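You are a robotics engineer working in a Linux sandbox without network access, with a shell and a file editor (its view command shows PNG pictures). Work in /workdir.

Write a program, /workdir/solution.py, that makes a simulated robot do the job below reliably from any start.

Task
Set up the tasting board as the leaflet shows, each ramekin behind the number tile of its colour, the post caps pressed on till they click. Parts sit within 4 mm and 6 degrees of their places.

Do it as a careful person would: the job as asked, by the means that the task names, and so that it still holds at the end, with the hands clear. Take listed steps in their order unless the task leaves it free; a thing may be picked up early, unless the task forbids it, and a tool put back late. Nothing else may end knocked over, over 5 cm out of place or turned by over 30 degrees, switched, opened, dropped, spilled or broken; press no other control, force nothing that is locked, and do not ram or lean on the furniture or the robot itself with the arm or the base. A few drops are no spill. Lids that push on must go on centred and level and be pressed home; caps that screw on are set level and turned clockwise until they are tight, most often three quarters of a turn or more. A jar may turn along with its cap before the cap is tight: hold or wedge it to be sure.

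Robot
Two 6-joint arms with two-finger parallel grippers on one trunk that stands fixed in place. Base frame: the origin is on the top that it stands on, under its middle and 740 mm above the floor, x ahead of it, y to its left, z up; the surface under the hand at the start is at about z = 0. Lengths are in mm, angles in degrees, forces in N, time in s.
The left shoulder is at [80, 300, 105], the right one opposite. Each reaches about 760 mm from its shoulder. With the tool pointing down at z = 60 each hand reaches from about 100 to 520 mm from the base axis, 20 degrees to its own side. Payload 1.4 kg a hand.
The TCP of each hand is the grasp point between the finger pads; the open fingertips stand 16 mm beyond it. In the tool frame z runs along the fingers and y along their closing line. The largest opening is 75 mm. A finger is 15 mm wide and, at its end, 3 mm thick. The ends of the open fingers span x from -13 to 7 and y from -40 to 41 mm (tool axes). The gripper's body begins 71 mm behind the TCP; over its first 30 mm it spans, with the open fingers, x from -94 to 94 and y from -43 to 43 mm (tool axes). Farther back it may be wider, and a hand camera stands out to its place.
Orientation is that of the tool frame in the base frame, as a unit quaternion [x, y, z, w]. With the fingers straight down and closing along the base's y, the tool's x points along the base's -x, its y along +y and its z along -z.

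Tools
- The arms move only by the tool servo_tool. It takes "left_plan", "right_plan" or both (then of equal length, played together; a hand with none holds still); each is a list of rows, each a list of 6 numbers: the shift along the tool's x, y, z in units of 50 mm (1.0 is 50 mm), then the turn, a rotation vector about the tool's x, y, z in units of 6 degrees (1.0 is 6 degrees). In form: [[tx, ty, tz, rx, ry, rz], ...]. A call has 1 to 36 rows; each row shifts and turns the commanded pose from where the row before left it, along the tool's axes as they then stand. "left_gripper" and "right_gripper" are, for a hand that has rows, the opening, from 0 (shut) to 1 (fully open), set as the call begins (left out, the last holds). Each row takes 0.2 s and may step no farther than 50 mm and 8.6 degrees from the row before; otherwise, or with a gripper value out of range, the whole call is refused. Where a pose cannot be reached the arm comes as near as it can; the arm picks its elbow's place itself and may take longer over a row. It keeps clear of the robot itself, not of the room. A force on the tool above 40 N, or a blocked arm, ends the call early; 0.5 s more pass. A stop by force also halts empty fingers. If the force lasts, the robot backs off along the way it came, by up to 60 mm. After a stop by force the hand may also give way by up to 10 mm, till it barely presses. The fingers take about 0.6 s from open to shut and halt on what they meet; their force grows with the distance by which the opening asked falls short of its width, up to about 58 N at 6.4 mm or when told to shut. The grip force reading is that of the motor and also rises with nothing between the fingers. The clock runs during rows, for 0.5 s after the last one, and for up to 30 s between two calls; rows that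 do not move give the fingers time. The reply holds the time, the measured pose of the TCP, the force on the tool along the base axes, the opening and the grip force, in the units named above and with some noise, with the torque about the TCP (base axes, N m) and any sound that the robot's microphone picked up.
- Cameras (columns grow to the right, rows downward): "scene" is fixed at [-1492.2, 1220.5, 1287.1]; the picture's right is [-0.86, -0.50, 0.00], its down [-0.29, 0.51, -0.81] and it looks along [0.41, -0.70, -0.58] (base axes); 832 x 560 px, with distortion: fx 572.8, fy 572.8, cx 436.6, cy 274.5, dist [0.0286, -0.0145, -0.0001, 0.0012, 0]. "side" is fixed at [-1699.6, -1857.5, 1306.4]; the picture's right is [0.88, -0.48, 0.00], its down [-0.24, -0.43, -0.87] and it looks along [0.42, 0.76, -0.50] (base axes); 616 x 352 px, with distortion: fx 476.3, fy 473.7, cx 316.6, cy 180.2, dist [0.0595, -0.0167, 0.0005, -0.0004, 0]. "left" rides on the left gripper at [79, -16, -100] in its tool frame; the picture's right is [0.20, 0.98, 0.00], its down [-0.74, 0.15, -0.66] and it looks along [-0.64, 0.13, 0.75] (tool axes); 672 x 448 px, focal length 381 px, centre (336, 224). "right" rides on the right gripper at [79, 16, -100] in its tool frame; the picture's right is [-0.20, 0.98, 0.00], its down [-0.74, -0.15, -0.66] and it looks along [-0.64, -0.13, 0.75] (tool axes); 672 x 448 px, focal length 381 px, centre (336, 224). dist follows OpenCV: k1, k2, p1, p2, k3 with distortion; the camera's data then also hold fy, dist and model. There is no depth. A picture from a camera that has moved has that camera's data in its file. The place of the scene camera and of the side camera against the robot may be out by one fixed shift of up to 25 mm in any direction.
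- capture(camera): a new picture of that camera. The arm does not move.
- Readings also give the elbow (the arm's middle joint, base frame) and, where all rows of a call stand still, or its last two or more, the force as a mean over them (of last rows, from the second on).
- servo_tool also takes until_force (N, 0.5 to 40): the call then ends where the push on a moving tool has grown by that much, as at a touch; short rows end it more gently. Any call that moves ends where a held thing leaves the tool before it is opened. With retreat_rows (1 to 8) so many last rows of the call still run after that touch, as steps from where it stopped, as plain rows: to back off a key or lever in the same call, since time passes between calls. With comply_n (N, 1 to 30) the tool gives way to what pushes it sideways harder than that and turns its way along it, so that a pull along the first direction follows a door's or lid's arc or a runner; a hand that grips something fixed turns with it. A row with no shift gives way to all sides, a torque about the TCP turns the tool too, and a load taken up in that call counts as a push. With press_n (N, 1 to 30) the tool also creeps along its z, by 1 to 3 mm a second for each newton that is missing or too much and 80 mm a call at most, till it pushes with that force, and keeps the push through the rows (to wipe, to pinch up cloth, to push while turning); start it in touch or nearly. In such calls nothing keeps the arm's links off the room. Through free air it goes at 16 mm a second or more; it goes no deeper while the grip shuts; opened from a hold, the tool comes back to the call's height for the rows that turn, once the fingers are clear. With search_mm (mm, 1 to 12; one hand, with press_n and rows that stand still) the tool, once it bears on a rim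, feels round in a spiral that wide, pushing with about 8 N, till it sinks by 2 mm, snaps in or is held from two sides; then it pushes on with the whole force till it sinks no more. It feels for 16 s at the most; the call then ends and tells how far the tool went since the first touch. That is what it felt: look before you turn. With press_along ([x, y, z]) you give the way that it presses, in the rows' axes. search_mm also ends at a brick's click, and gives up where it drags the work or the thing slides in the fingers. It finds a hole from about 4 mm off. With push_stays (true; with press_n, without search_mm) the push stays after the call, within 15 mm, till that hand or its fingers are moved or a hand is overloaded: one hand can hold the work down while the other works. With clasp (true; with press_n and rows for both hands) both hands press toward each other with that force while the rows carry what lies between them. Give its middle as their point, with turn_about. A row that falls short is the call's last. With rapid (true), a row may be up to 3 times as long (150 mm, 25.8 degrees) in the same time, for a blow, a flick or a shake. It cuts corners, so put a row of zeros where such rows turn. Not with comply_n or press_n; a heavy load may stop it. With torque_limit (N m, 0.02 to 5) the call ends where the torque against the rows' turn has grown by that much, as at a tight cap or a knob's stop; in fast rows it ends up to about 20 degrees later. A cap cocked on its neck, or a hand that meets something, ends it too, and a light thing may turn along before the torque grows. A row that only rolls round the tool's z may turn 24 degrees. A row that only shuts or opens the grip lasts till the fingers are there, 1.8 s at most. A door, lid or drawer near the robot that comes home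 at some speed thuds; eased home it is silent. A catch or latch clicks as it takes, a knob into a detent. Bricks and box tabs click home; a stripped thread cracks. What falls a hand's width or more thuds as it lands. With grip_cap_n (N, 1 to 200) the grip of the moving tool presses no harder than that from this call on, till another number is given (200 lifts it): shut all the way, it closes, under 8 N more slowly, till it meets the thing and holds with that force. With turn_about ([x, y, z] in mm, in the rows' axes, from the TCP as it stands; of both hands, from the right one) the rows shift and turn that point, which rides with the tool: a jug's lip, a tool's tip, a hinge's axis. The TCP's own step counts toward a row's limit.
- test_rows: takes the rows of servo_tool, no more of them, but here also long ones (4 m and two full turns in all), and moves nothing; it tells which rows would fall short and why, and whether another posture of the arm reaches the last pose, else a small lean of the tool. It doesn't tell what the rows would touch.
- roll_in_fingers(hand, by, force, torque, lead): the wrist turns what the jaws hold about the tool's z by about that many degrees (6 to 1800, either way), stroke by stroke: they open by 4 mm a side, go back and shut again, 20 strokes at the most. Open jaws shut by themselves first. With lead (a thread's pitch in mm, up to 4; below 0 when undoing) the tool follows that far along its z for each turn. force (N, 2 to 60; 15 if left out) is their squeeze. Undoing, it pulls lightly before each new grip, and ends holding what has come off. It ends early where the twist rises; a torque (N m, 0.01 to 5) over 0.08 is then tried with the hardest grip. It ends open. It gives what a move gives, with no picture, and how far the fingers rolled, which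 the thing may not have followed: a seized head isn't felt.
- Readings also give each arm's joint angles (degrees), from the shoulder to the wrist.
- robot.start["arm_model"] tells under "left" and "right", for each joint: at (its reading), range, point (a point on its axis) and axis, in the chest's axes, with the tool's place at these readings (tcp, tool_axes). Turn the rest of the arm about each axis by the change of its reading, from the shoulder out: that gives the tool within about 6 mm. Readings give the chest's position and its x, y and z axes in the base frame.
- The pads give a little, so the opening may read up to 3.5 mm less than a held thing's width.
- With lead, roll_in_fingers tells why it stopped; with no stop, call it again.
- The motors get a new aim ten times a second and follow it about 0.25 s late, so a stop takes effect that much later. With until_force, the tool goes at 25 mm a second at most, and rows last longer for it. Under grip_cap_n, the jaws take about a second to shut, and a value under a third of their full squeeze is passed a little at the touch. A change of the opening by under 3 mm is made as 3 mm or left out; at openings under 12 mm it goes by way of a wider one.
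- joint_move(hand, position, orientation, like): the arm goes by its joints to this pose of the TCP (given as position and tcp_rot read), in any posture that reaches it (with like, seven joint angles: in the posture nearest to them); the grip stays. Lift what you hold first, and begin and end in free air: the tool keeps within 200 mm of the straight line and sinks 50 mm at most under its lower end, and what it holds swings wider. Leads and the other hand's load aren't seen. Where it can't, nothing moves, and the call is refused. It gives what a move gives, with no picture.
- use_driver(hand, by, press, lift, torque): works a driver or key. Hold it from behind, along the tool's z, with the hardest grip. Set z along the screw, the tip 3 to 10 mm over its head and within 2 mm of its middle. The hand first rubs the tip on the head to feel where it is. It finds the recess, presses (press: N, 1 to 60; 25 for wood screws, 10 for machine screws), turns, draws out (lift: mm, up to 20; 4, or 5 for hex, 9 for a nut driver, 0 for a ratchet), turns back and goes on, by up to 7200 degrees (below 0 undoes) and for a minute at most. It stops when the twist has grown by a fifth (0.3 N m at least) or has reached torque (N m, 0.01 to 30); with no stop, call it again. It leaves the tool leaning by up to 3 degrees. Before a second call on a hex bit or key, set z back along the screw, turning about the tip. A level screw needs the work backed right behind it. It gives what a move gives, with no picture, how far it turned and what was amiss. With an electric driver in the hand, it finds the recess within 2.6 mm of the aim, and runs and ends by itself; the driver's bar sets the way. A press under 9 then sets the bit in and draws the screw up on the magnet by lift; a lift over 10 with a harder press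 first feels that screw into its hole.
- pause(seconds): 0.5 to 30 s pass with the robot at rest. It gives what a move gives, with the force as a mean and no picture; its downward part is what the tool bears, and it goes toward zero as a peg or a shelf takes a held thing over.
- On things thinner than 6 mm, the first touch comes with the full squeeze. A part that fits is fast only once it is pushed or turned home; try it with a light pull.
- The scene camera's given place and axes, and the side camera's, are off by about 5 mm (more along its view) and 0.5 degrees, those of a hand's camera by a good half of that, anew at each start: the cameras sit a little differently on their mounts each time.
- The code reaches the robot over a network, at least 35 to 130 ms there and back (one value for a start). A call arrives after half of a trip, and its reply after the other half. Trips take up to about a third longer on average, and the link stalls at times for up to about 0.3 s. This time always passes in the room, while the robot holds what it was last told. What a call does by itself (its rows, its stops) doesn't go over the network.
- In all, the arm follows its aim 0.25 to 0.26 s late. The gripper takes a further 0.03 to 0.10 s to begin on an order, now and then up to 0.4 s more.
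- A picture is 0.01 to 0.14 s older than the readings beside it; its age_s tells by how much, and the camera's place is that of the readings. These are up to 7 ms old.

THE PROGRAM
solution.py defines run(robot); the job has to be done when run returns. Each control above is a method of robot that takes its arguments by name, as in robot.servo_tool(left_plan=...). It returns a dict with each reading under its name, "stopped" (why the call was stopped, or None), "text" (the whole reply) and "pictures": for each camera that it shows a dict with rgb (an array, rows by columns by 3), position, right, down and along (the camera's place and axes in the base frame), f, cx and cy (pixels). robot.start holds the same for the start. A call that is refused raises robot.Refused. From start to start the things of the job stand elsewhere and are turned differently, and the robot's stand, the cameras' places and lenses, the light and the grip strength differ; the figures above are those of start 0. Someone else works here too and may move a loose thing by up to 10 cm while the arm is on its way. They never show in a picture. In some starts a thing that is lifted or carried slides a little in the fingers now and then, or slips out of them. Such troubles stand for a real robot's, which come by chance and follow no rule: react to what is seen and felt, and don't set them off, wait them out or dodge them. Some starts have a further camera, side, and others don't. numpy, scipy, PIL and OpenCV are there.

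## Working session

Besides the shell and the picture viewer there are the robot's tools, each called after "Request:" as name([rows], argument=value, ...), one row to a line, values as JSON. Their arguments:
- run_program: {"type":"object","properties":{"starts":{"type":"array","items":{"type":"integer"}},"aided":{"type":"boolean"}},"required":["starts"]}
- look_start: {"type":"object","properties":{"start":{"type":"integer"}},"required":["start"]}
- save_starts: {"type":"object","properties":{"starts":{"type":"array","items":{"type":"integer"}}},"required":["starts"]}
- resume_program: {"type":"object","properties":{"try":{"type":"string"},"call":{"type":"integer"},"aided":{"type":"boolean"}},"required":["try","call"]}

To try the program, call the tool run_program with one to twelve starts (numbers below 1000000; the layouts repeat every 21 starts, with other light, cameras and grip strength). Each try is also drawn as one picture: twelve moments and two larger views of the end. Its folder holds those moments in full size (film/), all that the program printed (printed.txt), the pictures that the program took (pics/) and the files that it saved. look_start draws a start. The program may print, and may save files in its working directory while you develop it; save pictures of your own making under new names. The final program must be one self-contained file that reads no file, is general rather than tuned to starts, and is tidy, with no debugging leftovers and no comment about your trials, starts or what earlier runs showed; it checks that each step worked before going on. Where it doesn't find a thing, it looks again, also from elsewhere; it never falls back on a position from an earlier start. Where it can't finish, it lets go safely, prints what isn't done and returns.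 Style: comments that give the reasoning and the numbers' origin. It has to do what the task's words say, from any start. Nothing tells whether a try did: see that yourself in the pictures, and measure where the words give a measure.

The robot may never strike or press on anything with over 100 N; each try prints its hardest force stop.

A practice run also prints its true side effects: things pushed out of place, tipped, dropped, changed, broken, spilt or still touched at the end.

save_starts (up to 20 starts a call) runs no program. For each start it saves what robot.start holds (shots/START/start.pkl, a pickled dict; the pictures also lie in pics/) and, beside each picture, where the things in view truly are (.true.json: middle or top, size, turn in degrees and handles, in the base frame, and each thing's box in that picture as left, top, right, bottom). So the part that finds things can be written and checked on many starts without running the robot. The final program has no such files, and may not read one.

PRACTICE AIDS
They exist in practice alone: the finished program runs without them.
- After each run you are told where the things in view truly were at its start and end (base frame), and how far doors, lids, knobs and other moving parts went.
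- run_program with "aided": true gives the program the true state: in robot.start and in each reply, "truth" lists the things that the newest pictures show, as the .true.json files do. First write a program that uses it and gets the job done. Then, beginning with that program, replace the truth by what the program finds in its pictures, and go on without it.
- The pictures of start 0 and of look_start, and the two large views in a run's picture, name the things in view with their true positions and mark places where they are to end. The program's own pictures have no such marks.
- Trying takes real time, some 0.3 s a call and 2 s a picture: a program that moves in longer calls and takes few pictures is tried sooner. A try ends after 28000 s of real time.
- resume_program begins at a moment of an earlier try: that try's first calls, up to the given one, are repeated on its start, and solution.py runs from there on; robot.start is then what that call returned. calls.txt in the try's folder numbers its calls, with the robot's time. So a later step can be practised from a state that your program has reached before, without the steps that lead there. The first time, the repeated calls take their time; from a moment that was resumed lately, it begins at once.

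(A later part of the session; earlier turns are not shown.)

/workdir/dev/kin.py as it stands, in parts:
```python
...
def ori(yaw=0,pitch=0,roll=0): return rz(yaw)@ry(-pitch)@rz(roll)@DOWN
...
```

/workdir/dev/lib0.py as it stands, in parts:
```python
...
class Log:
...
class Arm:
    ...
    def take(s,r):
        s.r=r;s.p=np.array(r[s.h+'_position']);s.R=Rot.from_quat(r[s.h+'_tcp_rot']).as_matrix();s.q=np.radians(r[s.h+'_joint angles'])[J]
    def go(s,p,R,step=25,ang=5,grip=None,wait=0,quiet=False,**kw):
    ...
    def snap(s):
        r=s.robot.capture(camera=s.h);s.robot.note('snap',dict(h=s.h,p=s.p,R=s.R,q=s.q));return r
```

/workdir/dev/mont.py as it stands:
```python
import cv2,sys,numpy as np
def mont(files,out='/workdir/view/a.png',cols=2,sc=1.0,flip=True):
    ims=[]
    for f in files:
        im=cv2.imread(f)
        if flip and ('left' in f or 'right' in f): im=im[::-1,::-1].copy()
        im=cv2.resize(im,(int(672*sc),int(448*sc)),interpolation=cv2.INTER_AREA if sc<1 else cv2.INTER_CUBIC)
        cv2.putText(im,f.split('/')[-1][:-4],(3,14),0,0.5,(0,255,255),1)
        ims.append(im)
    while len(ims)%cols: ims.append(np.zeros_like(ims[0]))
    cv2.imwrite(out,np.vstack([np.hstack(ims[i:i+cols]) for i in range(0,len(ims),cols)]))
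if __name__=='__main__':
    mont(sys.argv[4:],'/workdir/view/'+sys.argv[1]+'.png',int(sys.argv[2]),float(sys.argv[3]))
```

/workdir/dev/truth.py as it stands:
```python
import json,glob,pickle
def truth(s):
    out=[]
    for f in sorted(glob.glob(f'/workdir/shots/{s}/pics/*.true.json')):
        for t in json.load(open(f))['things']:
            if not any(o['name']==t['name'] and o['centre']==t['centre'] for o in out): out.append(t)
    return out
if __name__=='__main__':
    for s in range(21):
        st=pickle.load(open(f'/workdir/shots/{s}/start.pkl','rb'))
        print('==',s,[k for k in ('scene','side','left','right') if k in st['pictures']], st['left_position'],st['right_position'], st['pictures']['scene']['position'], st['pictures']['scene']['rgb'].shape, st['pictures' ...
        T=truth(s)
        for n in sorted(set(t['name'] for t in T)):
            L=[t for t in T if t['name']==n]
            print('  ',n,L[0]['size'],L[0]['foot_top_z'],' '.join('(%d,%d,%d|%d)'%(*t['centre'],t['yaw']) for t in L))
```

```bash
cd /workdir/dev; python3 truth.py | cut -c1-260 | head -150; cd ..; ls runs/005_start0/pics | head -100 | tr '\n' ' '
```

```text
== 0 ['scene', 'side', 'left', 'right'] [397.8, 292.0, 114.3] [401.0, -292.7, 121.9] [-1492.2  1220.5  1287.1] (560, 832, 3) (448, 672, 3) 381.0
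   number tile [40.0, 6.0, 36.0] [5.0, 41.0] (250,114,23|-98) (229,-28,23|-98) (260,185,23|-98) (239,43,23|-98)
   rail post [20.0, 20.0, 86.0] [6.0, 92.0] (441,-183,49|-87) (512,-179,49|-87)
   spoon rail [344.0, 24.0, 12.0] [0.0, 12.0] (343,16,6|-84)
   tasting board [348.0, 140.0, 24.0] [0.0, 24.0] (449,32,12|-82)
   tasting ramekin [54.0, 54.0, 34.0] [0.0, 34.0] (483,275,17|-99) (398,273,17|-71) (460,357,17|-81) (333,373,17|-88)
   tasting spoon [24.0, 8.0, 131.0] [5.0, 136.0] (441,-375,70|-59) (493,-345,70|-59) (544,-314,70|-59) (596,-284,70|-59)
== 1 ['scene', 'side', 'left', 'right'] [400.2, 291.1, 116.6] [398.8, -292.0, 122.7] [-1638.6  -996.6  1490.9] (560, 832, 3) (448, 672, 3) 381.0
   number tile [40.0, 6.0, 36.0] [5.0, 41.0] (300,62,23|-107) (258,-76,23|-107) (321,131,23|-107) (279,-7,23|-107)
   rail post [20.0, 20.0, 86.0] [6.0, 92.0] (372,-283,49|-123) (432,-322,49|-123)
   spoon rail [344.0, 24.0, 12.0] [0.0, 12.0] (182,125,6|-116)
   tasting board [348.0, 140.0, 24.0] [0.0, 24.0] (432,-46,12|-102)
   tasting ramekin [54.0, 54.0, 34.0] [0.0, 34.0] (539,176,17|-91) (414,192,17|-101) (585,284,17|-86) (471,301,17|-65)
   tasting spoon [24.0, 8.0, 131.0] [5.0, 136.0] (418,-393,70|-118) (471,-421,70|-118) (524,-448,70|-118) (578,-476,70|-118)
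== 2 ['scene', 'side', 'left', 'right'] [399.6, 292.7, 115.9] [399.0, -292.2, 122.6] [-732.7 1420.7 1588.2] (560, 832, 3) (448, 672, 3) 381.0
   number tile [40.0, 6.0, 36.0] [5.0, 41.0] (277,-89,23|-110) (228,-225,23|-110) (301,-21,23|-110) (253,-157,23|-110)
   rail post [20.0, 20.0, 86.0] [6.0, 92.0] (320,-370,49|-94) (392,-374,49|-94)
   spoon rail [344.0, 24.0, 12.0] [0.0, 12.0] (197,84,6|-103)
   tasting board [348.0, 140.0, 24.0] [0.0, 24.0] (428,-105,12|-99)
   tasting ramekin [54.0, 54.0, 34.0] [0.0, 34.0] (502,129,17|-128) (389,138,17|-101) (555,237,17|-104) (451,243,17|-106)
   tasting spoon [24.0, 8.0, 131.0] [5.0, 136.0] (200,-449,70|-93) (259,-452,70|-93) (319,-456,70|-93) (379,-459,70|-93)
== 3 ['scene', 'side', 'left', 'right'] [398.3, 292.4, 114.2] [400.5, -292.6, 121.8] [-1594.4  -572.   1133.7] (560, 832, 3) (448, 672, 3) 381.0
   number tile [40.0, 6.0, 36.0] [5.0, 41.0] (330,118,23|-106) (290,-20,23|-106) (350,187,23|-106) (310,49,23|-106)
   rail post [20.0, 20.0, 86.0] [6.0, 92.0] (372,-100,49|-104) (442,-117,49|-104)
   spoon rail [344.0, 24.0, 12.0] [0.0, 12.0] (221,81,6|72)
   tasting board [348.0, 140.0, 24.0] [0.0, 24.0] (471,95,12|-100)
   tasting ramekin [54.0, 54.0, 34.0] [0.0, 34.0] (560,329,17|-100) (327,297,17|-133) (684,395,17|-110) (463,431,17|-66)
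   tasting spoon [24.0, 8.0, 131.0] [5.0, 136.0] (293,-181,70|-98) (352,-190,70|-98) (412,-198,70|-98) (471,-206,70|-98)
== 4 ['scene', 'side', 'left', 'right'] [187.9, 629.3, 108.2] [399.5, -292.5, 122.3] [ -959.2 -1171.7  1499.8] (560, 832, 3) (448, 672, 3) 381.0
   number tile [40.0, 6.0, 36.0] [5.0, 41.0] (231,251,23|-83) (249,108,23|-83) (222,323,23|-83) (240,180,23|-83)
   rail post [20.0, 20.0, 86.0] [6.0, 92.0] (339,-41,49|-91) (411,-42,49|-91)
   spoon rail [344.0, 24.0, 12.0] [0.0, 12.0] (334,192,6|-97)
   tasting board [348.0, 140.0, 24.0] [0.0, 24.0] (441,168,12|-98)
   tasting ramekin [54.0, 54.0, 34.0] [0.0, 34.0] (504,416,17|-103) (411,420,17|-112) (589,499,17|-107) (438,517,17|-91)
   tasting spoon [24.0, 8.0, 131.0] [5.0, 136.0] (273,-109,70|-128) (320,-147,70|-128) (367,-184,70|-128) (414,-221,70|-128)
== 5 ['scene', 'side', 'left', 'right'] [399.2, 291.3, 113.0] [398.9, -297.6, 126.3] [-1262.6 -1555.2  1151. ] (560, 832, 3) (448, 672, 3) 381.0
   number tile [40.0, 6.0, 36.0] [5.0, 41.0] (226,-34,23|-107) (247,35,23|-107) (204,-103,23|-107)
   post cap [21.0, 21.0, 18.0] [0.0, 18.0] (260,219,9|-88)
   rail post [20.0, 20.0, 86.0] [6.0, 92.0] (314,-212,49|-128) (371,-256,49|-128)
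   spoon rail [344.0, 24.0, 12.0] [0.0, 12.0] (298,21,6|-93)
   tasting board [348.0, 140.0, 24.0] [0.0, 24.0] (412,14,12|-93)
   tasting ramekin [54.0, 54.0, 34.0] [0.0, 34.0] (465,253,17|-74) (349,247,17|-63) (478,360,17|-86) (384,361,17|-98)
   tasting spoon [24.0, 8.0, 131.0] [5.0, 136.0] (324,-327,70|-102) (383,-340,70|-102) (442,-352,70|-102) (500,-365,70|-102)
== 6 ['scene', 'side', 'left', 'right'] [399.9, 291.4, 115.1] [398.5, -292.7, 122.4] [-1276.9  1302.1  1116.6] (560, 832, 3) (448, 672, 3) 381.0
   number tile [40.0, 6.0, 36.0] [5.0, 41.0] (283,86,23|-107) (242,-52,23|-107) (262,17,23|-107)
   post cap [21.0, 21.0, 18.0] [0.0, 18.0] (319,239,9|-133)
   rail post [20.0, 20.0, 86.0] [6.0, 92.0] (244,-216,49|-92) (316,-218,49|-92)
   spoon rail [344.0, 24.0, 12.0] [0.0, 12.0] (325,12,6|-100)
   tasting board [348.0, 140.0, 24.0] [0.0, 24.0] (440,-16,12|-106)
   tasting ramekin [54.0, 54.0, 34.0] [0.0, 34.0] (526,213,17|-107) (433,215,17|-103) (631,251,17|-132) (523,302,17|-80)
   tasting spoon [24.0, 8.0, 131.0] [5.0, 136.0] (231,-369,70|-89) (291,-368,70|-89) (350,-367,70|-89) (410,-366,70|-89)
== 7 ['scene', 'side', 'left', 'right'] [398.9, 291.5, 108.0] [399.6, -292.5, 122.1] [-549.8 1054.3 1387.3] (560, 832, 3) (448, 672, 3) 381.0
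   number tile [40.0, 6.0, 36.0] [5.0, 41.0] (210,0,23|-98) (190,-143,23|-98) (220,71,23|-98) (200,-71,23|-98)
   rail post [20.0, 20.0, 86.0] [6.0, 92.0] (335,-293,49|-96) (406,-301,49|-96)
   spoon rail [344.0, 24.0, 12.0] [0.0, 12.0] (108,-41,6|95)
   tasting board [348.0, 140.0, 24.0] [0.0, 24.0] (334,-21,12|-92)
   tasting ramekin [54.0, 54.0, 34.0] [0.0, 34.0] (390,204,17|-92) (301,211,17|-94) (434,309,17|-66) (285,300,17|-85)
   tasting spoon [24.0, 8.0, 131.0] [5.0, 136.0] (339,-400,70|-86) (399,-395,70|-86) (459,-391,70|-86) (519,-386,70|-86)
== 8 ['scene', 'side', 'left', 'right'] [399.9, 292.8, 124.3] [399.0, -290.5, 123.8] [-1004.8  1154.6  1338.5] (560, 832, 3) (448, 672, 3) 381.0
   number tile [40.0, 6.0, 36.0] [5.0, 41.0] (201,26,23|-94) (191,-118,23|-94) (205,98,23|-94) (196,-46,23|-94)
   rail post [20.0, 20.0, 86.0] [6.0, 92.0] (283,-205,49|-94) (355,-209,49|-94)
   spoon rail [344.0, 24.0, 12.0] [0.0, 12.0] (249,64,6|-93)
   tasting board [348.0, 140.0, 24.0] [0.0, 24.0] (362,23,12|-90)
   tasting ramekin [54.0, 54.0, 34.0] [0.0, 34.0] (414,266,17|-92) (334,273,17|-115) (513,350,17|-124) (411,363,17|-62)
   tasting spoon [24.0, 8.0, 131.0] [5.0, 136.0] (255,-367,70|-63) (310,-341,70|-63) (363,-312,70|-63) (417,-288,70|-3)
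== 9 ['scene', 'side', 'left', 'right'] [398.7, 292.6, 114.0] [281.0, -439.7, 119.5] [-1729.3  1077.9  1167.8] (560, 832, 3) (448, 672, 3) 381.0
   number tile [40.0, 6.0, 36.0] [5.0, 41.0] (256,-20,23|-85) (270,-163,23|-85) (249,52,23|-85) (263,-91,23|-85)
   rail post [20.0, 20.0, 86.0] [6.0, 92.0] (423,-195,49|-97) (495,-203,49|-97)
   spoon rail [344.0, 24.0, 12.0] [0.0, 12.0] (309,14,6|-77)
   tasting board [348.0, 140.0, 24.0] [0.0, 24.0] (444,54,12|-77)
   tasting ramekin [54.0, 54.0, 34.0] [0.0, 34.0] (436,287,17|-79) (352,274,17|-73) (479,381,17|-86) (311,379,17|-82)
   tasting spoon [24.0, 8.0, 131.0] [5.0, 136.0] (357,-388,70|-50) (403,-349,70|-50) (449,-310,70|-50) (494,-271,70|-50)
== 10 ['scene', 'side', 'left', 'right'] [400.0, 291.3, 111.7] [400.6, -291.9, 121.4] [ 569.6  -87.9 1378.9] (560, 832, 3) (448, 672, 3) 381.0
   number tile [40.0, 6.0, 36.0] [5.0, 41.0] (244,73,23|-88) (248,-71,23|-88) (242,145,23|-88) (246,1,23|-88)
   rail post [20.0, 20.0, 86.0] [6.0, 92.0] (332,-269,49|-99) (403,-280,49|-99)
   spoon rail [344.0, 24.0, 12.0] [0.0, 12.0] (318,-30,6|-99)
   tasting board [348.0, 140.0, 24.0] [0.0, 24.0] (445,-30,12|-91)
   tasting ramekin [54.0, 54.0, 34.0] [0.0, 34.0] (502,216,17|-91) (414,206,17|144) (525,305,17|-92) (377,326,17|-81)
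   tasting spoon [24.0, 8.0, 131.0] [5.0, 136.0] (417,-370,70|-105) (475,-386,70|-105) (533,-401,70|-105) (590,-417,70|-105)
== 11 ['scene', 'side', 'left', 'right'] [396.2, 292.0, 120.7] [389.1, -219.0, 122.1] [-1555.3   524.   1275.3] (560, 832, 3) (448, 672, 3) 381.0
   number tile [40.0, 6.0, 36.0] [5.0, 41.0] (227,48,23|-99) (204,-95,23|-99) (239,119,23|-99) (216,-23,23|-99)
   rail post [20.0, 20.0, 86.0] [6.0, 92.0] (424,-249,49|-63) (488,-216,49|-63)
   spoon rail [344.0, 24.0, 12.0] [0.0, 12.0] (325,-1,6|-79)
   tasting board [348.0, 140.0, 24.0] [0.0, 24.0] (425,42,12|-78)
   tasting ramekin [54.0, 54.0, 34.0] [0.0, 34.0] (413,279,17|-93) (295,244,17|-67) (489,387,17|-98) (351,351,17|-63)
   tasting spoon [24.0, 8.0, 131.0] [5.0, 136.0] (344,-341,70|-91) (404,-342,70|-91) (464,-342,70|-91) (524,-343,70|-91)
== 12 ['scene', 'side', 'left', 'right'] [398.8, 295.2, 114.5] [399.8, -292.4, 122.0] [-904.   953.  1471.6] (560, 832, 3) (448, 672, 3) 381.0
   number tile [40.0, 6.0, 36.0] [5.0, 41.0] (210,-34,23|-89) (212,-178,23|-89) (209,38,23|-89) (211,-106,23|-89)
   rail post [20.0, 20.0, 86.0] [6.0, 92.0] (323,-263,49|-118) (386,-297,49|-118)
   spoon rail [344.0, 24.0, 12.0] [0.0, 12.0] (276,-5,6|-90)
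   tasting board [348.0, 140.0, 24.0] [0.0, 24.0] (405,-18,12|-96)
   tasting ramekin [54.0, 54.0, 34.0] [0.0, 34.0] (453,228,17|-93) (376,214,17|-78) (491,316,17|-129) (397,338,17|-77)
   tasting spoon [24.0, 8.0, 131.0] [5.0, 136.0] (324,-377,70|-100) (384,-387,70|-100) (443,-398,70|-100) (502,-409,70|-100)
== 13 ['scene', 'side', 'left', 'right'] [398.8, 292.1, 114.0] [400.2, -292.4, 123.1] [-1552.3   394.5  1325.1] (560, 832, 3) (448, 672, 3) 381.0
   number tile [40.0, 6.0, 36.0] [5.0, 41.0] (217,44,23|-92) (212,-100,23|-92) (220,116,23|-92) (214,-28,23|-92)
   rail post [20.0, 20.0, 86.0] [6.0, 92.0] (390,-239,49|-58) (451,-201,49|-58)
   spoon rail [344.0, 24.0, 12.0] [0.0, 12.0] (319,-12,6|-75)
   tasting board [348.0, 140.0, 24.0] [0.0, 24.0] (435,34,12|-76)
   tasting ramekin [54.0, 54.0, 34.0] [0.0, 34.0] (389,274,17|-75) (308,253,17|-71) (436,395,17|-45) (276,347,17|-79)
   tasting spoon [24.0, 8.0, 131.0] [5.0, 136.0] (363,-321,70|-78) (422,-302,70|-8) (480,-297,70|-78) (539,-285,70|-78)
== 14 ['scene', 'side', 'left', 'right'] [398.9, 292.7, 119.9] [400.8, -291.2, 121.8] [-415.8  918.8 1408.5] (560, 832, 3) (448, 672, 3) 381.0
   number tile [40.0, 6.0, 36.0] [5.0, 41.0] (231,121,23|-81) (253,-21,23|-81) (242,50,23|-81)
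   post cap [21.0, 21.0, 18.0] [0.0, 18.0] (232,265,9|-86)
   rail post [20.0, 20.0, 86.0] [6.0, 92.0] (368,-229,49|-69) (435,-203,49|-69)
   spoon rail [344.0, 24.0, 12.0] [0.0, 12.0] (316,10,6|-80)
   tasting board [348.0, 140.0, 24.0] [0.0, 24.0] (440,37,12|-75)
   tasting ramekin [54.0, 54.0, 34.0] [0.0, 34.0] (439,313,17|-80) (328,251,17|-83) (524,406,17|-57) (340,351,17|-98)
   tasting spoon [24.0, 8.0, 131.0] [5.0, 136.0] (450,-364,70|-59) (502,-333,70|-59) (553,-302,70|-59) (604,-271,70|-59)
== 15 ['scene', 'side', 'left', 'right'] [399.4, 292.3, 115.6] [388.7, -218.5, 123.0] [-1829.7  1549.5  1408.9] (560, 832, 3) (448, 672, 3) 381.0
   number tile [40.0, 6.0, 36.0] [5.0, 41.0] (269,-77,23|-99) (247,-219,23|-99) (280,-6,23|-99) (258,-148,23|-99)
   rail post [20.0, 20.0, 86.0] [6.0, 92.0] (346,-212,49|-101) (417,-225,49|-101)
   spoon rail [344.0, 24.0, 12.0] [0.0, 12.0] (341,19,6|-89)
   tasting board [348.0, 140.0, 24.0] [0.0, 24.0] (446,11,12|-90)
   tasting ramekin [54.0, 54.0, 34.0] [0.0, 34.0] (457,259,17|-91) (365,254,17|-89) (535,287,17|-71) (393,336,17|-107)
   tasting spoon [24.0, 8.0, 131.0] [5.0, 136.0] (284,-387,70|-67) (339,-363,70|-67) (394,-339,70|-67) (449,-315,70|-67)
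== 16 ['scene', 'side', 'left', 'right'] [399.3, 292.7, 116.2] [398.4, -293.9, 122.8] [-732.5  828.7 1522.1] (560, 832, 3) (448, 672, 3) 381.0
   number tile [40.0, 6.0, 36.0] [5.0, 41.0] (323,31,23|-85) (336,-112,23|-85) (316,103,23|-85) (330,-40,23|-85)
   rail post [20.0, 20.0, 86.0] [6.0, 92.0] (435,-187,49|-81) (506,-176,49|-81)
   spoon rail [344.0, 24.0, 12.0] [0.0, 12.0] (173,-40,6|-66)
   tasting board [348.0, 140.0, 24.0] [0.0, 24.0] (442,33,12|-78)
   tasting ramekin [54.0, 54.0, 34.0] [0.0, 34.0] (437,319,17|-79) (257,168,17|-78) (560,437,17|-103) (365,268,17|-104)
   tasting spoon [24.0, 8.0, 131.0] [5.0, 136.0] (355,-324,70|-65) (410,-299,70|0) (464,-273,70|-65) (518,-247,70|-65)
== 17 ['scene', 'side', 'left', 'right'] [396.1, 291.6, 117.8] [398.0, -292.6, 125.4] [-1152.2  1459.3  1086.2] (560, 832, 3) (448, 672, 3) 381.0
   number tile [40.0, 6.0, 36.0] [5.0, 41.0] (304,142,23|-121) (229,19,23|-121) (341,204,23|-121) (267,80,23|-121)
   rail post [20.0, 20.0, 86.0] [6.0, 92.0] (346,-128,49|-109) (414,-152,49|-109)
   spoon rail [344.0, 24.0, 12.0] [0.0, 12.0] (381,108,6|-103)
   tasting board [348.0, 140.0, 24.0] [0.0, 24.0] (484,70,12|-107)
   tasting ramekin [54.0, 54.0, 34.0] [0.0, 34.0] (584,300,17|-111) (470,325,17|-98) (602,414,17|84) (515,396,17|-113)
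   tasting spoon [24.0, 8.0, 131.0] [5.0, 136.0] (279,-182,70|-116) (333,-209,70|-116) (386,-236,70|-116) (439,-266,70|-117)
== 18 ['scene', 'side', 'left', 'right'] [399.9, 292.2, 113.7] [400.0, -291.8, 124.2] [-2024.   1346.1  1406. ] (560, 832, 3) (448, 672, 3) 381.0
   number tile [40.0, 6.0, 36.0] [5.0, 41.0] (258,74,23|-83) (276,-68,23|-83) (248,146,23|-83) (267,3,23|-83)
   rail post [20.0, 20.0, 86.0] [6.0, 92.0] (419,-185,49|-83) (490,-176,49|-83)
   spoon rail [344.0, 24.0, 12.0] [0.0, 12.0] (126,31,6|-98)
   tasting board [348.0, 140.0, 24.0] [0.0, 24.0] (401,32,12|-78)
   tasting ramekin [54.0, 54.0, 34.0] [0.0, 34.0] (486,325,17|-83) (404,264,17|-77) (438,429,17|-91) (313,318,17|-79)
   tasting spoon [24.0, 8.0, 131.0] [5.0, 136.0] (377,-253,70|-110) (433,-273,70|-110) (490,-293,70|-110) (546,-313,70|-110)
== 19 ['scene', 'side', 'left', 'right'] [398.5, 292.8, 115.4] [398.9, -291.9, 122.3] [-1312.6  1255.2  1368.3] (560, 832, 3) (448, 672, 3) 381.0
   number tile [40.0, 6.0, 36.0] [5.0, 41.0] (273,34,23|-83) (290,-109,23|-83) (264,106,23|-83) (282,-37,23|-83)
   rail post [20.0, 20.0, 86.0] [6.0, 92.0] (431,-198,49|-98) (502,-207,49|-98)
   spoon rail [344.0, 24.0, 12.0] [0.0, 12.0] (241,-119,6|97)
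   tasting board [348.0, 140.0, 24.0] [0.0, 24.0] (418,25,12|-76)
   tasting ramekin [54.0, 54.0, 34.0] [0.0, 34.0] (560,273,17|-111) (417,254,17|-91) (514,356,17|-103) (350,355,17|-100)
   tasting spoon [24.0, 8.0, 131.0] [5.0, 136.0] (448,-375,70|-73) (505,-358,70|-73) (563,-341,70|-73) (620,-324,70|-73)
== 20 ['scene', 'side', 'left', 'right'] [399.5, 292.0, 118.6] [388.7, -218.3, 124.3] [-1048.2 -1606.3  1425.7] (560, 832, 3) (448, 672, 3) 381.0
   number tile [40.0, 6.0, 36.0] [5.0, 41.0] (232,76,23|-89) (234,-68,23|-89) (231,148,23|-89) (233,4,23|-89)
   rail post [20.0, 20.0, 86.0] [6.0, 92.0] (396,-248,49|-92) (468,-251,49|-92)
   spoon rail [344.0, 24.0, 12.0] [0.0, 12.0] (306,17,6|-86)
   tasting board [348.0, 140.0, 24.0] [0.0, 24.0] (423,-33,12|-86)
   tasting ramekin [54.0, 54.0, 34.0] [0.0, 34.0] (489,257,17|-87) (373,198,17|-72) (503,363,17|-98) (330,306,17|-83)
   tasting spoon [24.0, 8.0, 131.0] [5.0, 136.0] (346,-330,70|-87) (406,-327,70|-87) (465,-324,70|-87) (525,-322,70|-87)
000_left.json 000_left.png 000_right.json 000_right.png 000_scene.json 000_scene.png 000_side.json 000_side.png 008_left.json 008_left.png 011_right.json 011_right.png 013_left.json 013_left.png 015_right.json 015_right.png 018_left.json 018_left.png 020_right.json 020_right.png 022_left.json 022_left.png 025_right.json 025_right.png 029_right.json 029_right.png 030_left.json 030_left.png 032_right.json 032_right.png 033_left.json 033_left.png 036_right.json 036_right.png 037_left.json 037_left.png 042_right.json 042_right.png 044_right.json 044_right.png 047_right.json 047_right.png 049_right.json 049_right.png 052_right.json 052_right.png 054_right.json 054_right.png 057_right.json 057_right.png 059_right.json 059_right.png 062_right.json 062_right.png 064_right.json 064_right.png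 067_right.json 067_right.png 069_right.json 069_right.png 071_right.json 071_right.png 074_right.json 074_right.png 078_left.json 078_left.png 080_left.json 080_left.png 082_left.json 082_left.png 085_left.json 085_left.png 087_left.json 087_left.png 090_left.json 090_left.png 092_left.json 092_left.png 095_left.json 095_left.png 097_left.json 097_left.png 099_left.json 099_left.png 
```

```bash
cd /workdir; python3 dev/mont.py a 3 0.9 runs/005_start0/pics/0{45,47,49,55,59,62,70,72,80}_*.png 2>&1 | tail -3; ls runs/005_start0/pics/*.png | wc -l
```

```text
    im=cv2.resize(im,(int(672*sc),int(448*sc)),interpolation=cv2.INTER_AREA if sc<1 else cv2.INTER_CUBIC)
cv2.error: OpenCV(4.12.0) /io/opencv/modules/imgproc/src/resize.cpp:4208: error: (-215:Assertion failed) !ssize.empty() in function 'resize'

42
```

```bash
cd /workdir; python3 dev/mont.py a 3 0.9 runs/005_start0/pics/0{42,47,49,54,59,62,69,74,80}_*.png; python3 dev/mont.py b 3 0.9 runs/005_start0/pics/0{29,30,32,36,78,82,87,90,92}_*.png
```

```text
(no output)
```

View /workdir/view/a.png

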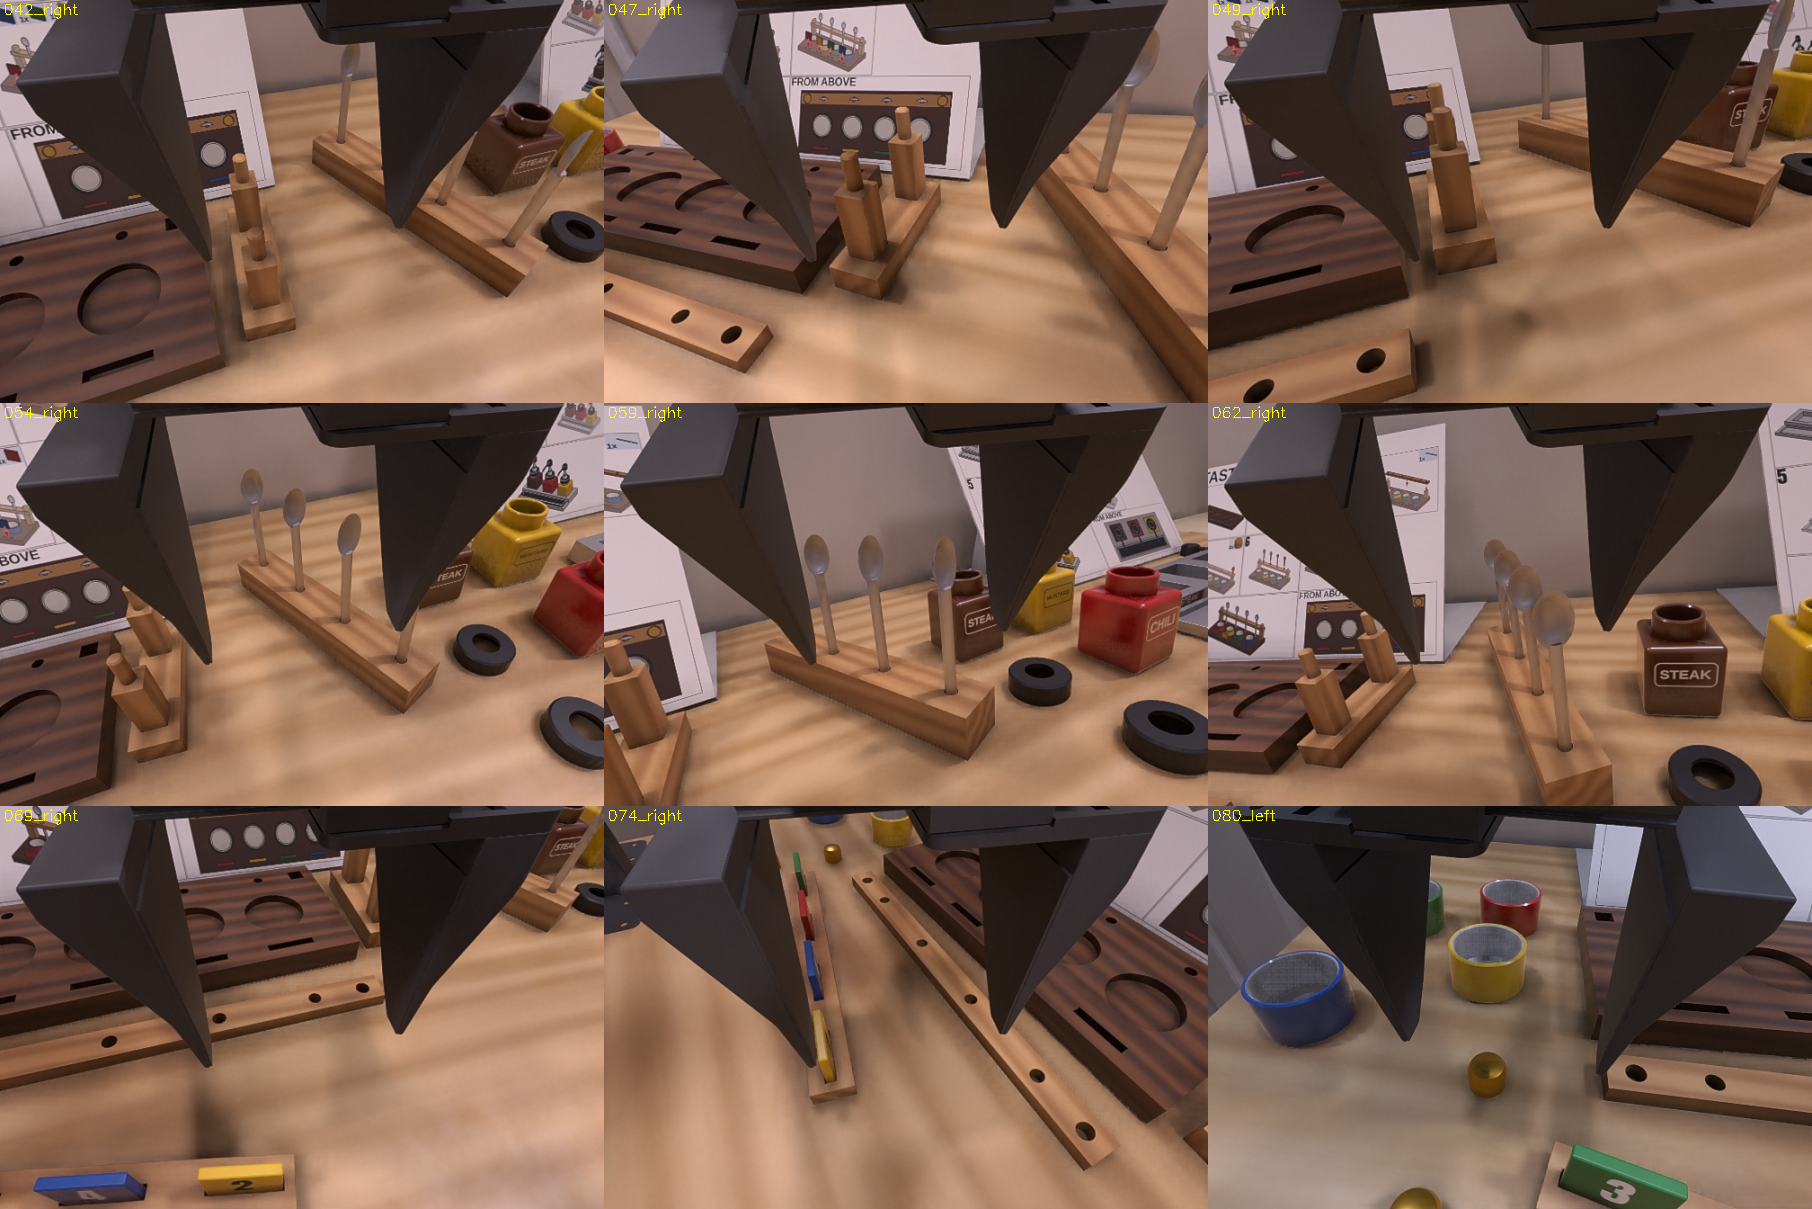

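View /workdir/view/b.png

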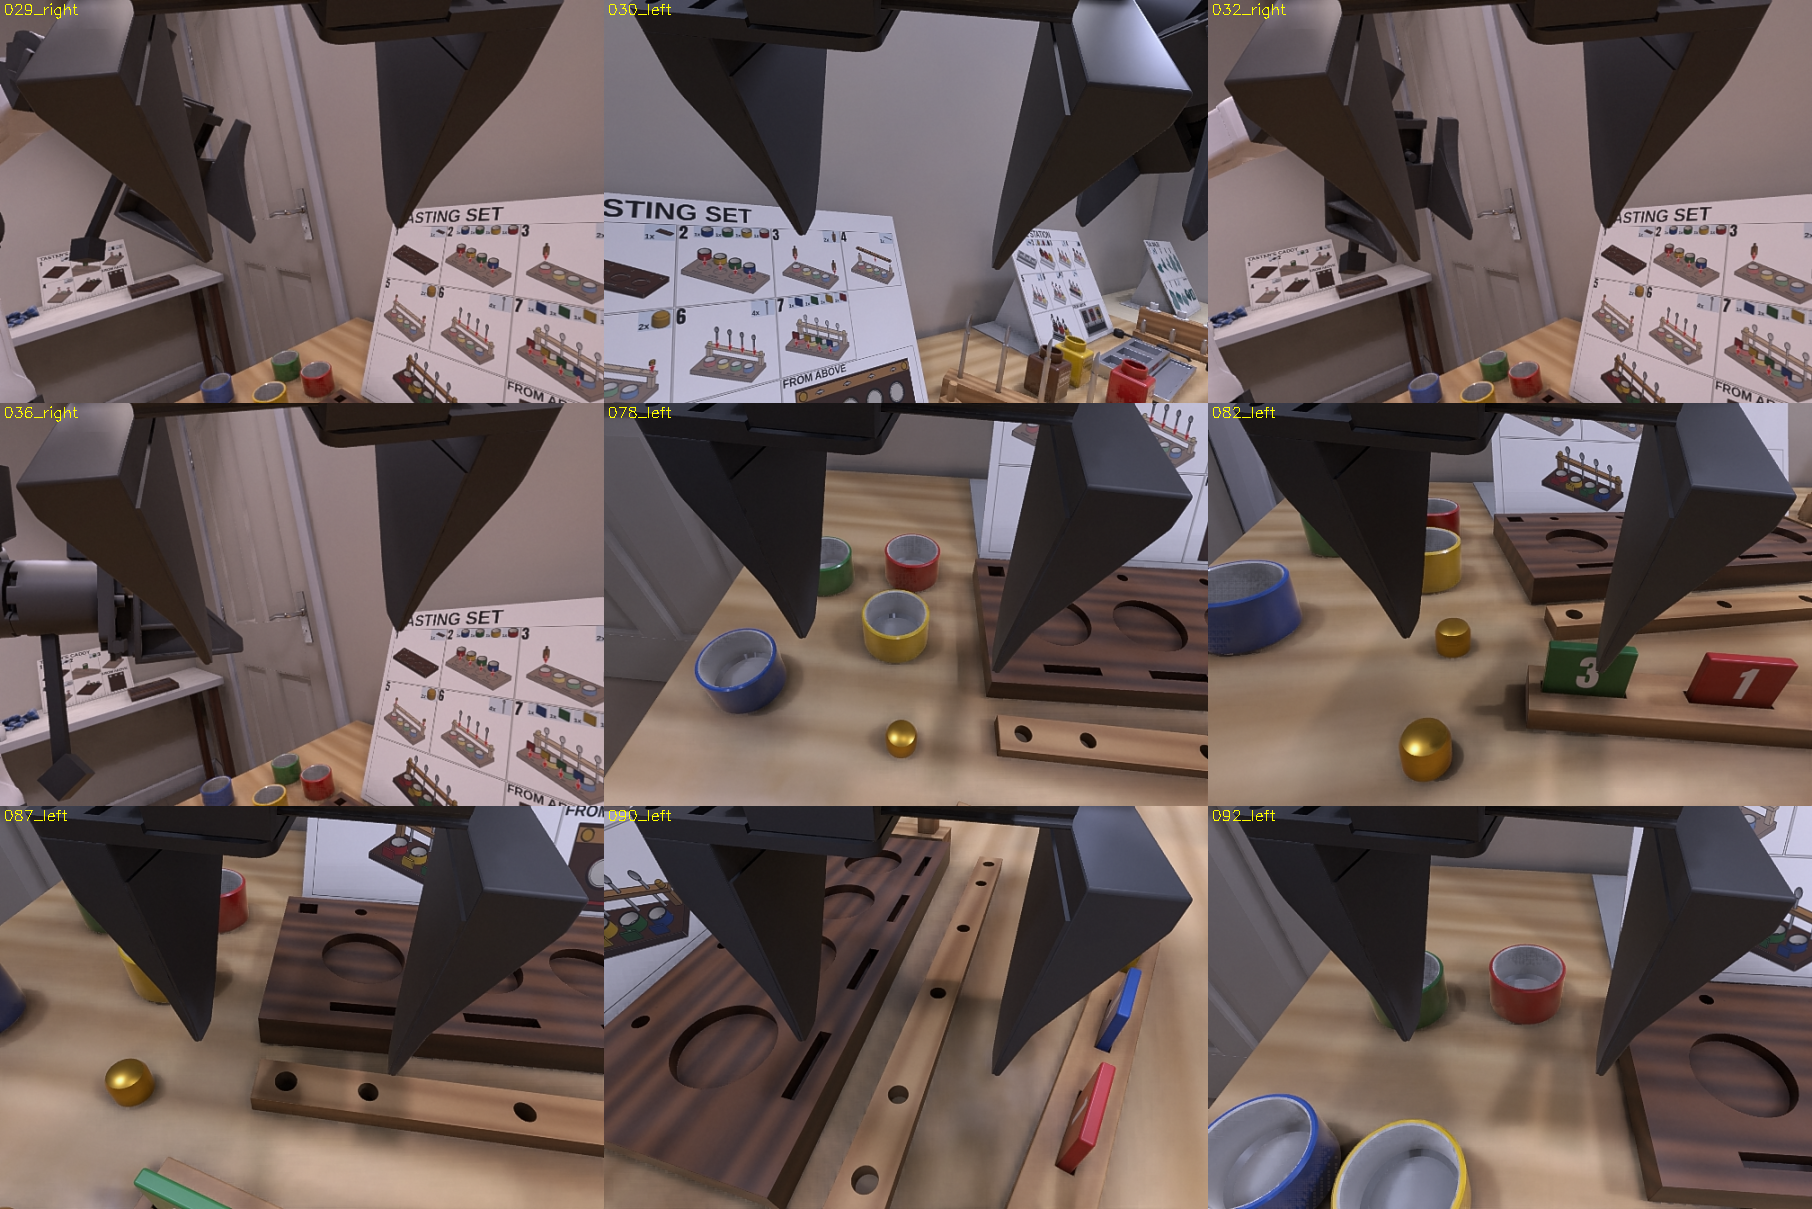

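```bash
cd /workdir; cat > solution.py <<'E'
import sys; sys.path.insert(0,'/workdir/dev')
from lib0 import *
def run(robot):
    robot=Log(robot)
    A=Arm(robot,'right')
    A.go(A.cp+[0,0,25],A.cR)
    A.go([330,-290,150],ori(0,25),grip=0)
    def show(r,tag):
        A.take(r);print(tag,r['text'])
    for pitch in (10,35):
        R=ori(0,pitch)
        A.go([340,-290,60],R,wait=2)
        for z in range(30,-34,-4):
            r=A.go([340,-290,z],R,wait=2)
            print('   mean',r.get('right_mean force'),r['right_ft_torque'])
            if r['stopped'] or np.linalg.norm(r['right_ft_force'])>28: break
        for y in (-280,-270,-260,-290,-310,-290):
            r=A.go([340,y,z],R,wait=2)
        A.go([340,-290,60],R,wait=2)
    R=ori(0,15)
    def cyc():
        A.go([340,-290,90],R,wait=2);A.go([340,-290,40],R,wait=2)
    cyc()
    d=[float(x) for x in R.T@[0,0,-5]/50]
    show(robot.servo_tool(right_plan=[d+[0,0,0]]*12,until_force=6),'until')
    show(robot.servo_tool(right_plan=[[0]*6]*3),'still')
    A.cp,A.cR=A.p.copy(),A.R.copy();cyc()
    show(robot.servo_tool(right_plan=[[0]*6]*20,press_n=10,press_along=[float(x) for x in R.T@[0,0,-1]]),'press')
    show(robot.servo_tool(right_plan=[[0]*6]*3),'still')
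    A.cp,A.cR=A.p.copy(),A.R.copy();cyc()
    show(robot.servo_tool(right_plan=[[0]*6]*20,press_n=8,search_mm=4,press_along=[float(x) for x in R.T@[0,0,-1]]),'search')
    show(robot.servo_tool(right_plan=[[0]*6]*3),'still')
    A.cp,A.cR=A.p.copy(),A.R.copy();cyc()
    show(robot.joint_move(hand='right',position=[340,-290,90],orientation=[float(x) for x in Rot.from_matrix(R).as_quat()]),'jm')
    A.cp,A.cR=np.array([340,-290,90.]),R;cyc();cyc()
    print(robot.start['arm_model']['right'])
    c=A.snap();print({k:v for k,v in c['pictures']['right'].items() if k!='rgb'}); print(list(c), list(A.r))
E
```

```text
(no output)
```

Request:
run_program(starts=[0], aided=true)

```text
start 0: the program ran to its end; ended at 102 s after 61 calls; force stops 0; side effects: none; picture: runs/006_start0/film.png
truly, at the start (base frame, mm): tasting board middle [449.0, 32.0, 12.0], turned -82.0 degrees; tasting ramekin middle [483.0, 275.0, 17.0], turned -99.0 degrees; number tile middle [250.0, 114.0, 23.0], turned -98.0 degrees; tasting spoon middle [441.0, -375.0, 70.0], turned -59.0 degrees; tasting ramekin middle [398.0, 273.0, 17.0], turned -71.0 degrees; number tile middle [229.0, -28.0, 23.0], turned -98.0 degrees; tasting spoon middle [493.0, -345.0, 70.0], turned -59.0 degrees; tasting ramekin middle [460.0, 357.0, 17.0], turned -81.0 degrees; number tile middle [260.0, 185.0, 23.0], turned -98.0 degrees; tasting spoon middle [544.0, -314.0, 70.0], turned -59.0 degrees; tasting ramekin middle [333.0, 373.0, 17.0], turned -88.0 degrees; number tile middle [239.0, 43.0, 23.0], turned -98.0 degrees; tasting spoon middle [596.0, -284.0, 70.0], turned -59.0 degrees; rail post middle [441.0, -183.0, 49.0], turned -87.0 degrees; rail post middle [512.0, -179.0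, 49.0], turned -87.0 degrees; spoon rail middle [343.0, 16.0, 6.0], turned -84.0 degrees
truly, at the end (base frame, mm): tasting board middle [449.0, 32.0, 12.0], turned -82.0 degrees; tasting ramekin middle [483.0, 275.0, 17.0], turned -99.0 degrees; number tile middle [250.0, 114.0, 23.0], turned -98.0 degrees; tasting spoon middle [441.0, -375.0, 70.0], turned -59.0 degrees; tasting ramekin middle [398.0, 273.0, 17.0], turned -71.0 degrees; number tile middle [229.0, -28.0, 23.0], turned -98.0 degrees; tasting spoon middle [493.0, -345.0, 70.0], turned -59.0 degrees; tasting ramekin middle [460.0, 357.0, 17.0], turned -81.0 degrees; number tile middle [260.0, 185.0, 23.0], turned -98.0 degrees; tasting spoon middle [544.0, -314.0, 70.0], turned -59.0 degrees; tasting ramekin middle [333.0, 373.0, 17.0], turned -88.0 degrees; number tile middle [239.0, 43.0, 23.0], turned -98.0 degrees; tasting spoon middle [596.0, -284.0, 70.0], turned -59.0 degrees; rail post middle [441.0, -183.0, 49.0], turned -87.0 degrees; rail post middle [512.0, -179.0, 49.0], turned -87.0 degrees; spoon rail middle [343.0, 16.0, 6.0], turned -84.0 degrees
2]
left_gripper_width: 75.1
left_finger_force: 0.1
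left_joint angles: [0.8, 24.9, 0.0, 76.7, 78.7, 88.9, 1.2]
left_elbow: [191.1, 298.1, 343.9]
right_position: [350.0, -290.6, 84.5]
right_tcp_rot: [0.004, 0.989, -0.002, 0.148]
right_ft_force: [0.4, 0.3, -2.9]
right_ft_torque: [0.0, -0.18, 0.0]
right_gripper_width: 0.0
right_finger_force: 41.9
right_joint angles: [2.0, -1.5, 0.0, 114.7, 49.8, 90.9, 2.4]
right_elbow: [73.0, -300.0, 369.0]
chest position: [-0.1, 0.1, 104.9]
chest axes: [[1.0, 0.0, 0.0], [0.0, 1.0, 0.0], [0.0, 0.0, 1.0]]
right 97.7 cmd [ 340. -290.   90.] err [ 1.8 -1.1 -6.1] [-0.3 -0.1 -0.6] dq [-0.   0.5  0.9 -1.5  0.4  0.4] [0.9, -0.7, -2.3] None
right 99.2 cmd [ 340. -290.   40.] err [-1.5 -1.6  5.6] [-0.3 -0.3 -0.7] dq [-0.1 -1.  -0.2  1.1  0.4  0.5] [0.3, 0.7, 3.2] None
right 100.7 cmd [ 340. -290.   90.] err [ -0.6  -1.7 -10.7] [-0.3  0.6 -0.6] dq [-0.1  0.7  1.7 -1.9  0.4  0.4] [1.0, 0.5, -4.2] None
right 102.1 cmd [ 340. -290.   40.] err [-1.6 -1.2  6.8] [-0.3 -0.2 -0.7] dq [-0.  -1.  -0.5  1.5  0.5  0.5] [1.2, 0.0, 3.5] None
{'at': [0.55, 25.71, 0.0, 73.7, 80.85, 88.88, 0.95], 'range': [[-148.0, 173.0], [-88.0, 118.0], [0.0, 0.0], [2.0, 175.0], [-88.0, 88.0], [2.0, 178.0], [-118.0, 118.0]], 'point': [[60.0, -300.0, -40.9], [80.0, -299.8, 0.0], [80.0, -299.8, 0.0], [194.5, -298.7, 237.9], [446.0, -296.3, 257.0], [485.2, -295.9, 182.8], [445.5, -295.6, 147.7]], 'axis': [[0.0, 0.0, 1.0], [-0.0096, 1.0, 0.0], [0.0, 0.0, 0.0], [-0.0096, 1.0, 0.0], [-0.0096, 1.0, 0.0], [-0.9999, -0.0096, 0.0046], [-0.0048, 0.0195, -0.9998]], 'slides': [False, False, False, False, False, False, False], 'tcp': [400.9, -292.7, 17.0], 'tool_axes': [[-1.0, 0.0069, 0.0049], [0.007, 0.9998, 0.0194], [-0.0048, 0.0195, -0.9998]]}
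{'position': array([ 236.3, -272.2,  122.8]), 'right': array([0.2081, 0.9769, 0.0496]), 'down': array([ 0.5394, -0.1569,  0.8273]), 'along': array([ 0.8159, -0.1454, -0.5596]), 'f': 381.0, 'cx': 336.0, 'cy': 224.0, 'age_s': 0.041}
['stopped', 'text', 'taken', 'truth', 'pictures'] ['stopped', 'text', 't', 'left_position', 'left_tcp_rot', 'left_ft_force', 'left_mean force', 'left_ft_torque', 'left_gripper_width', 'left_finger_force', 'left_joint angles', 'left_elbow', 'right_position', 'right_tcp_rot', 'right_ft_force', 'right_mean force', 'right_ft_torque', 'right_gripper_width', 'right_finger_force', 'right_joint angles', 'right_elbow', "right joints allow a turn about the tool's z of", 'chest position', 'chest axes', 'truth', 'pictures']
```

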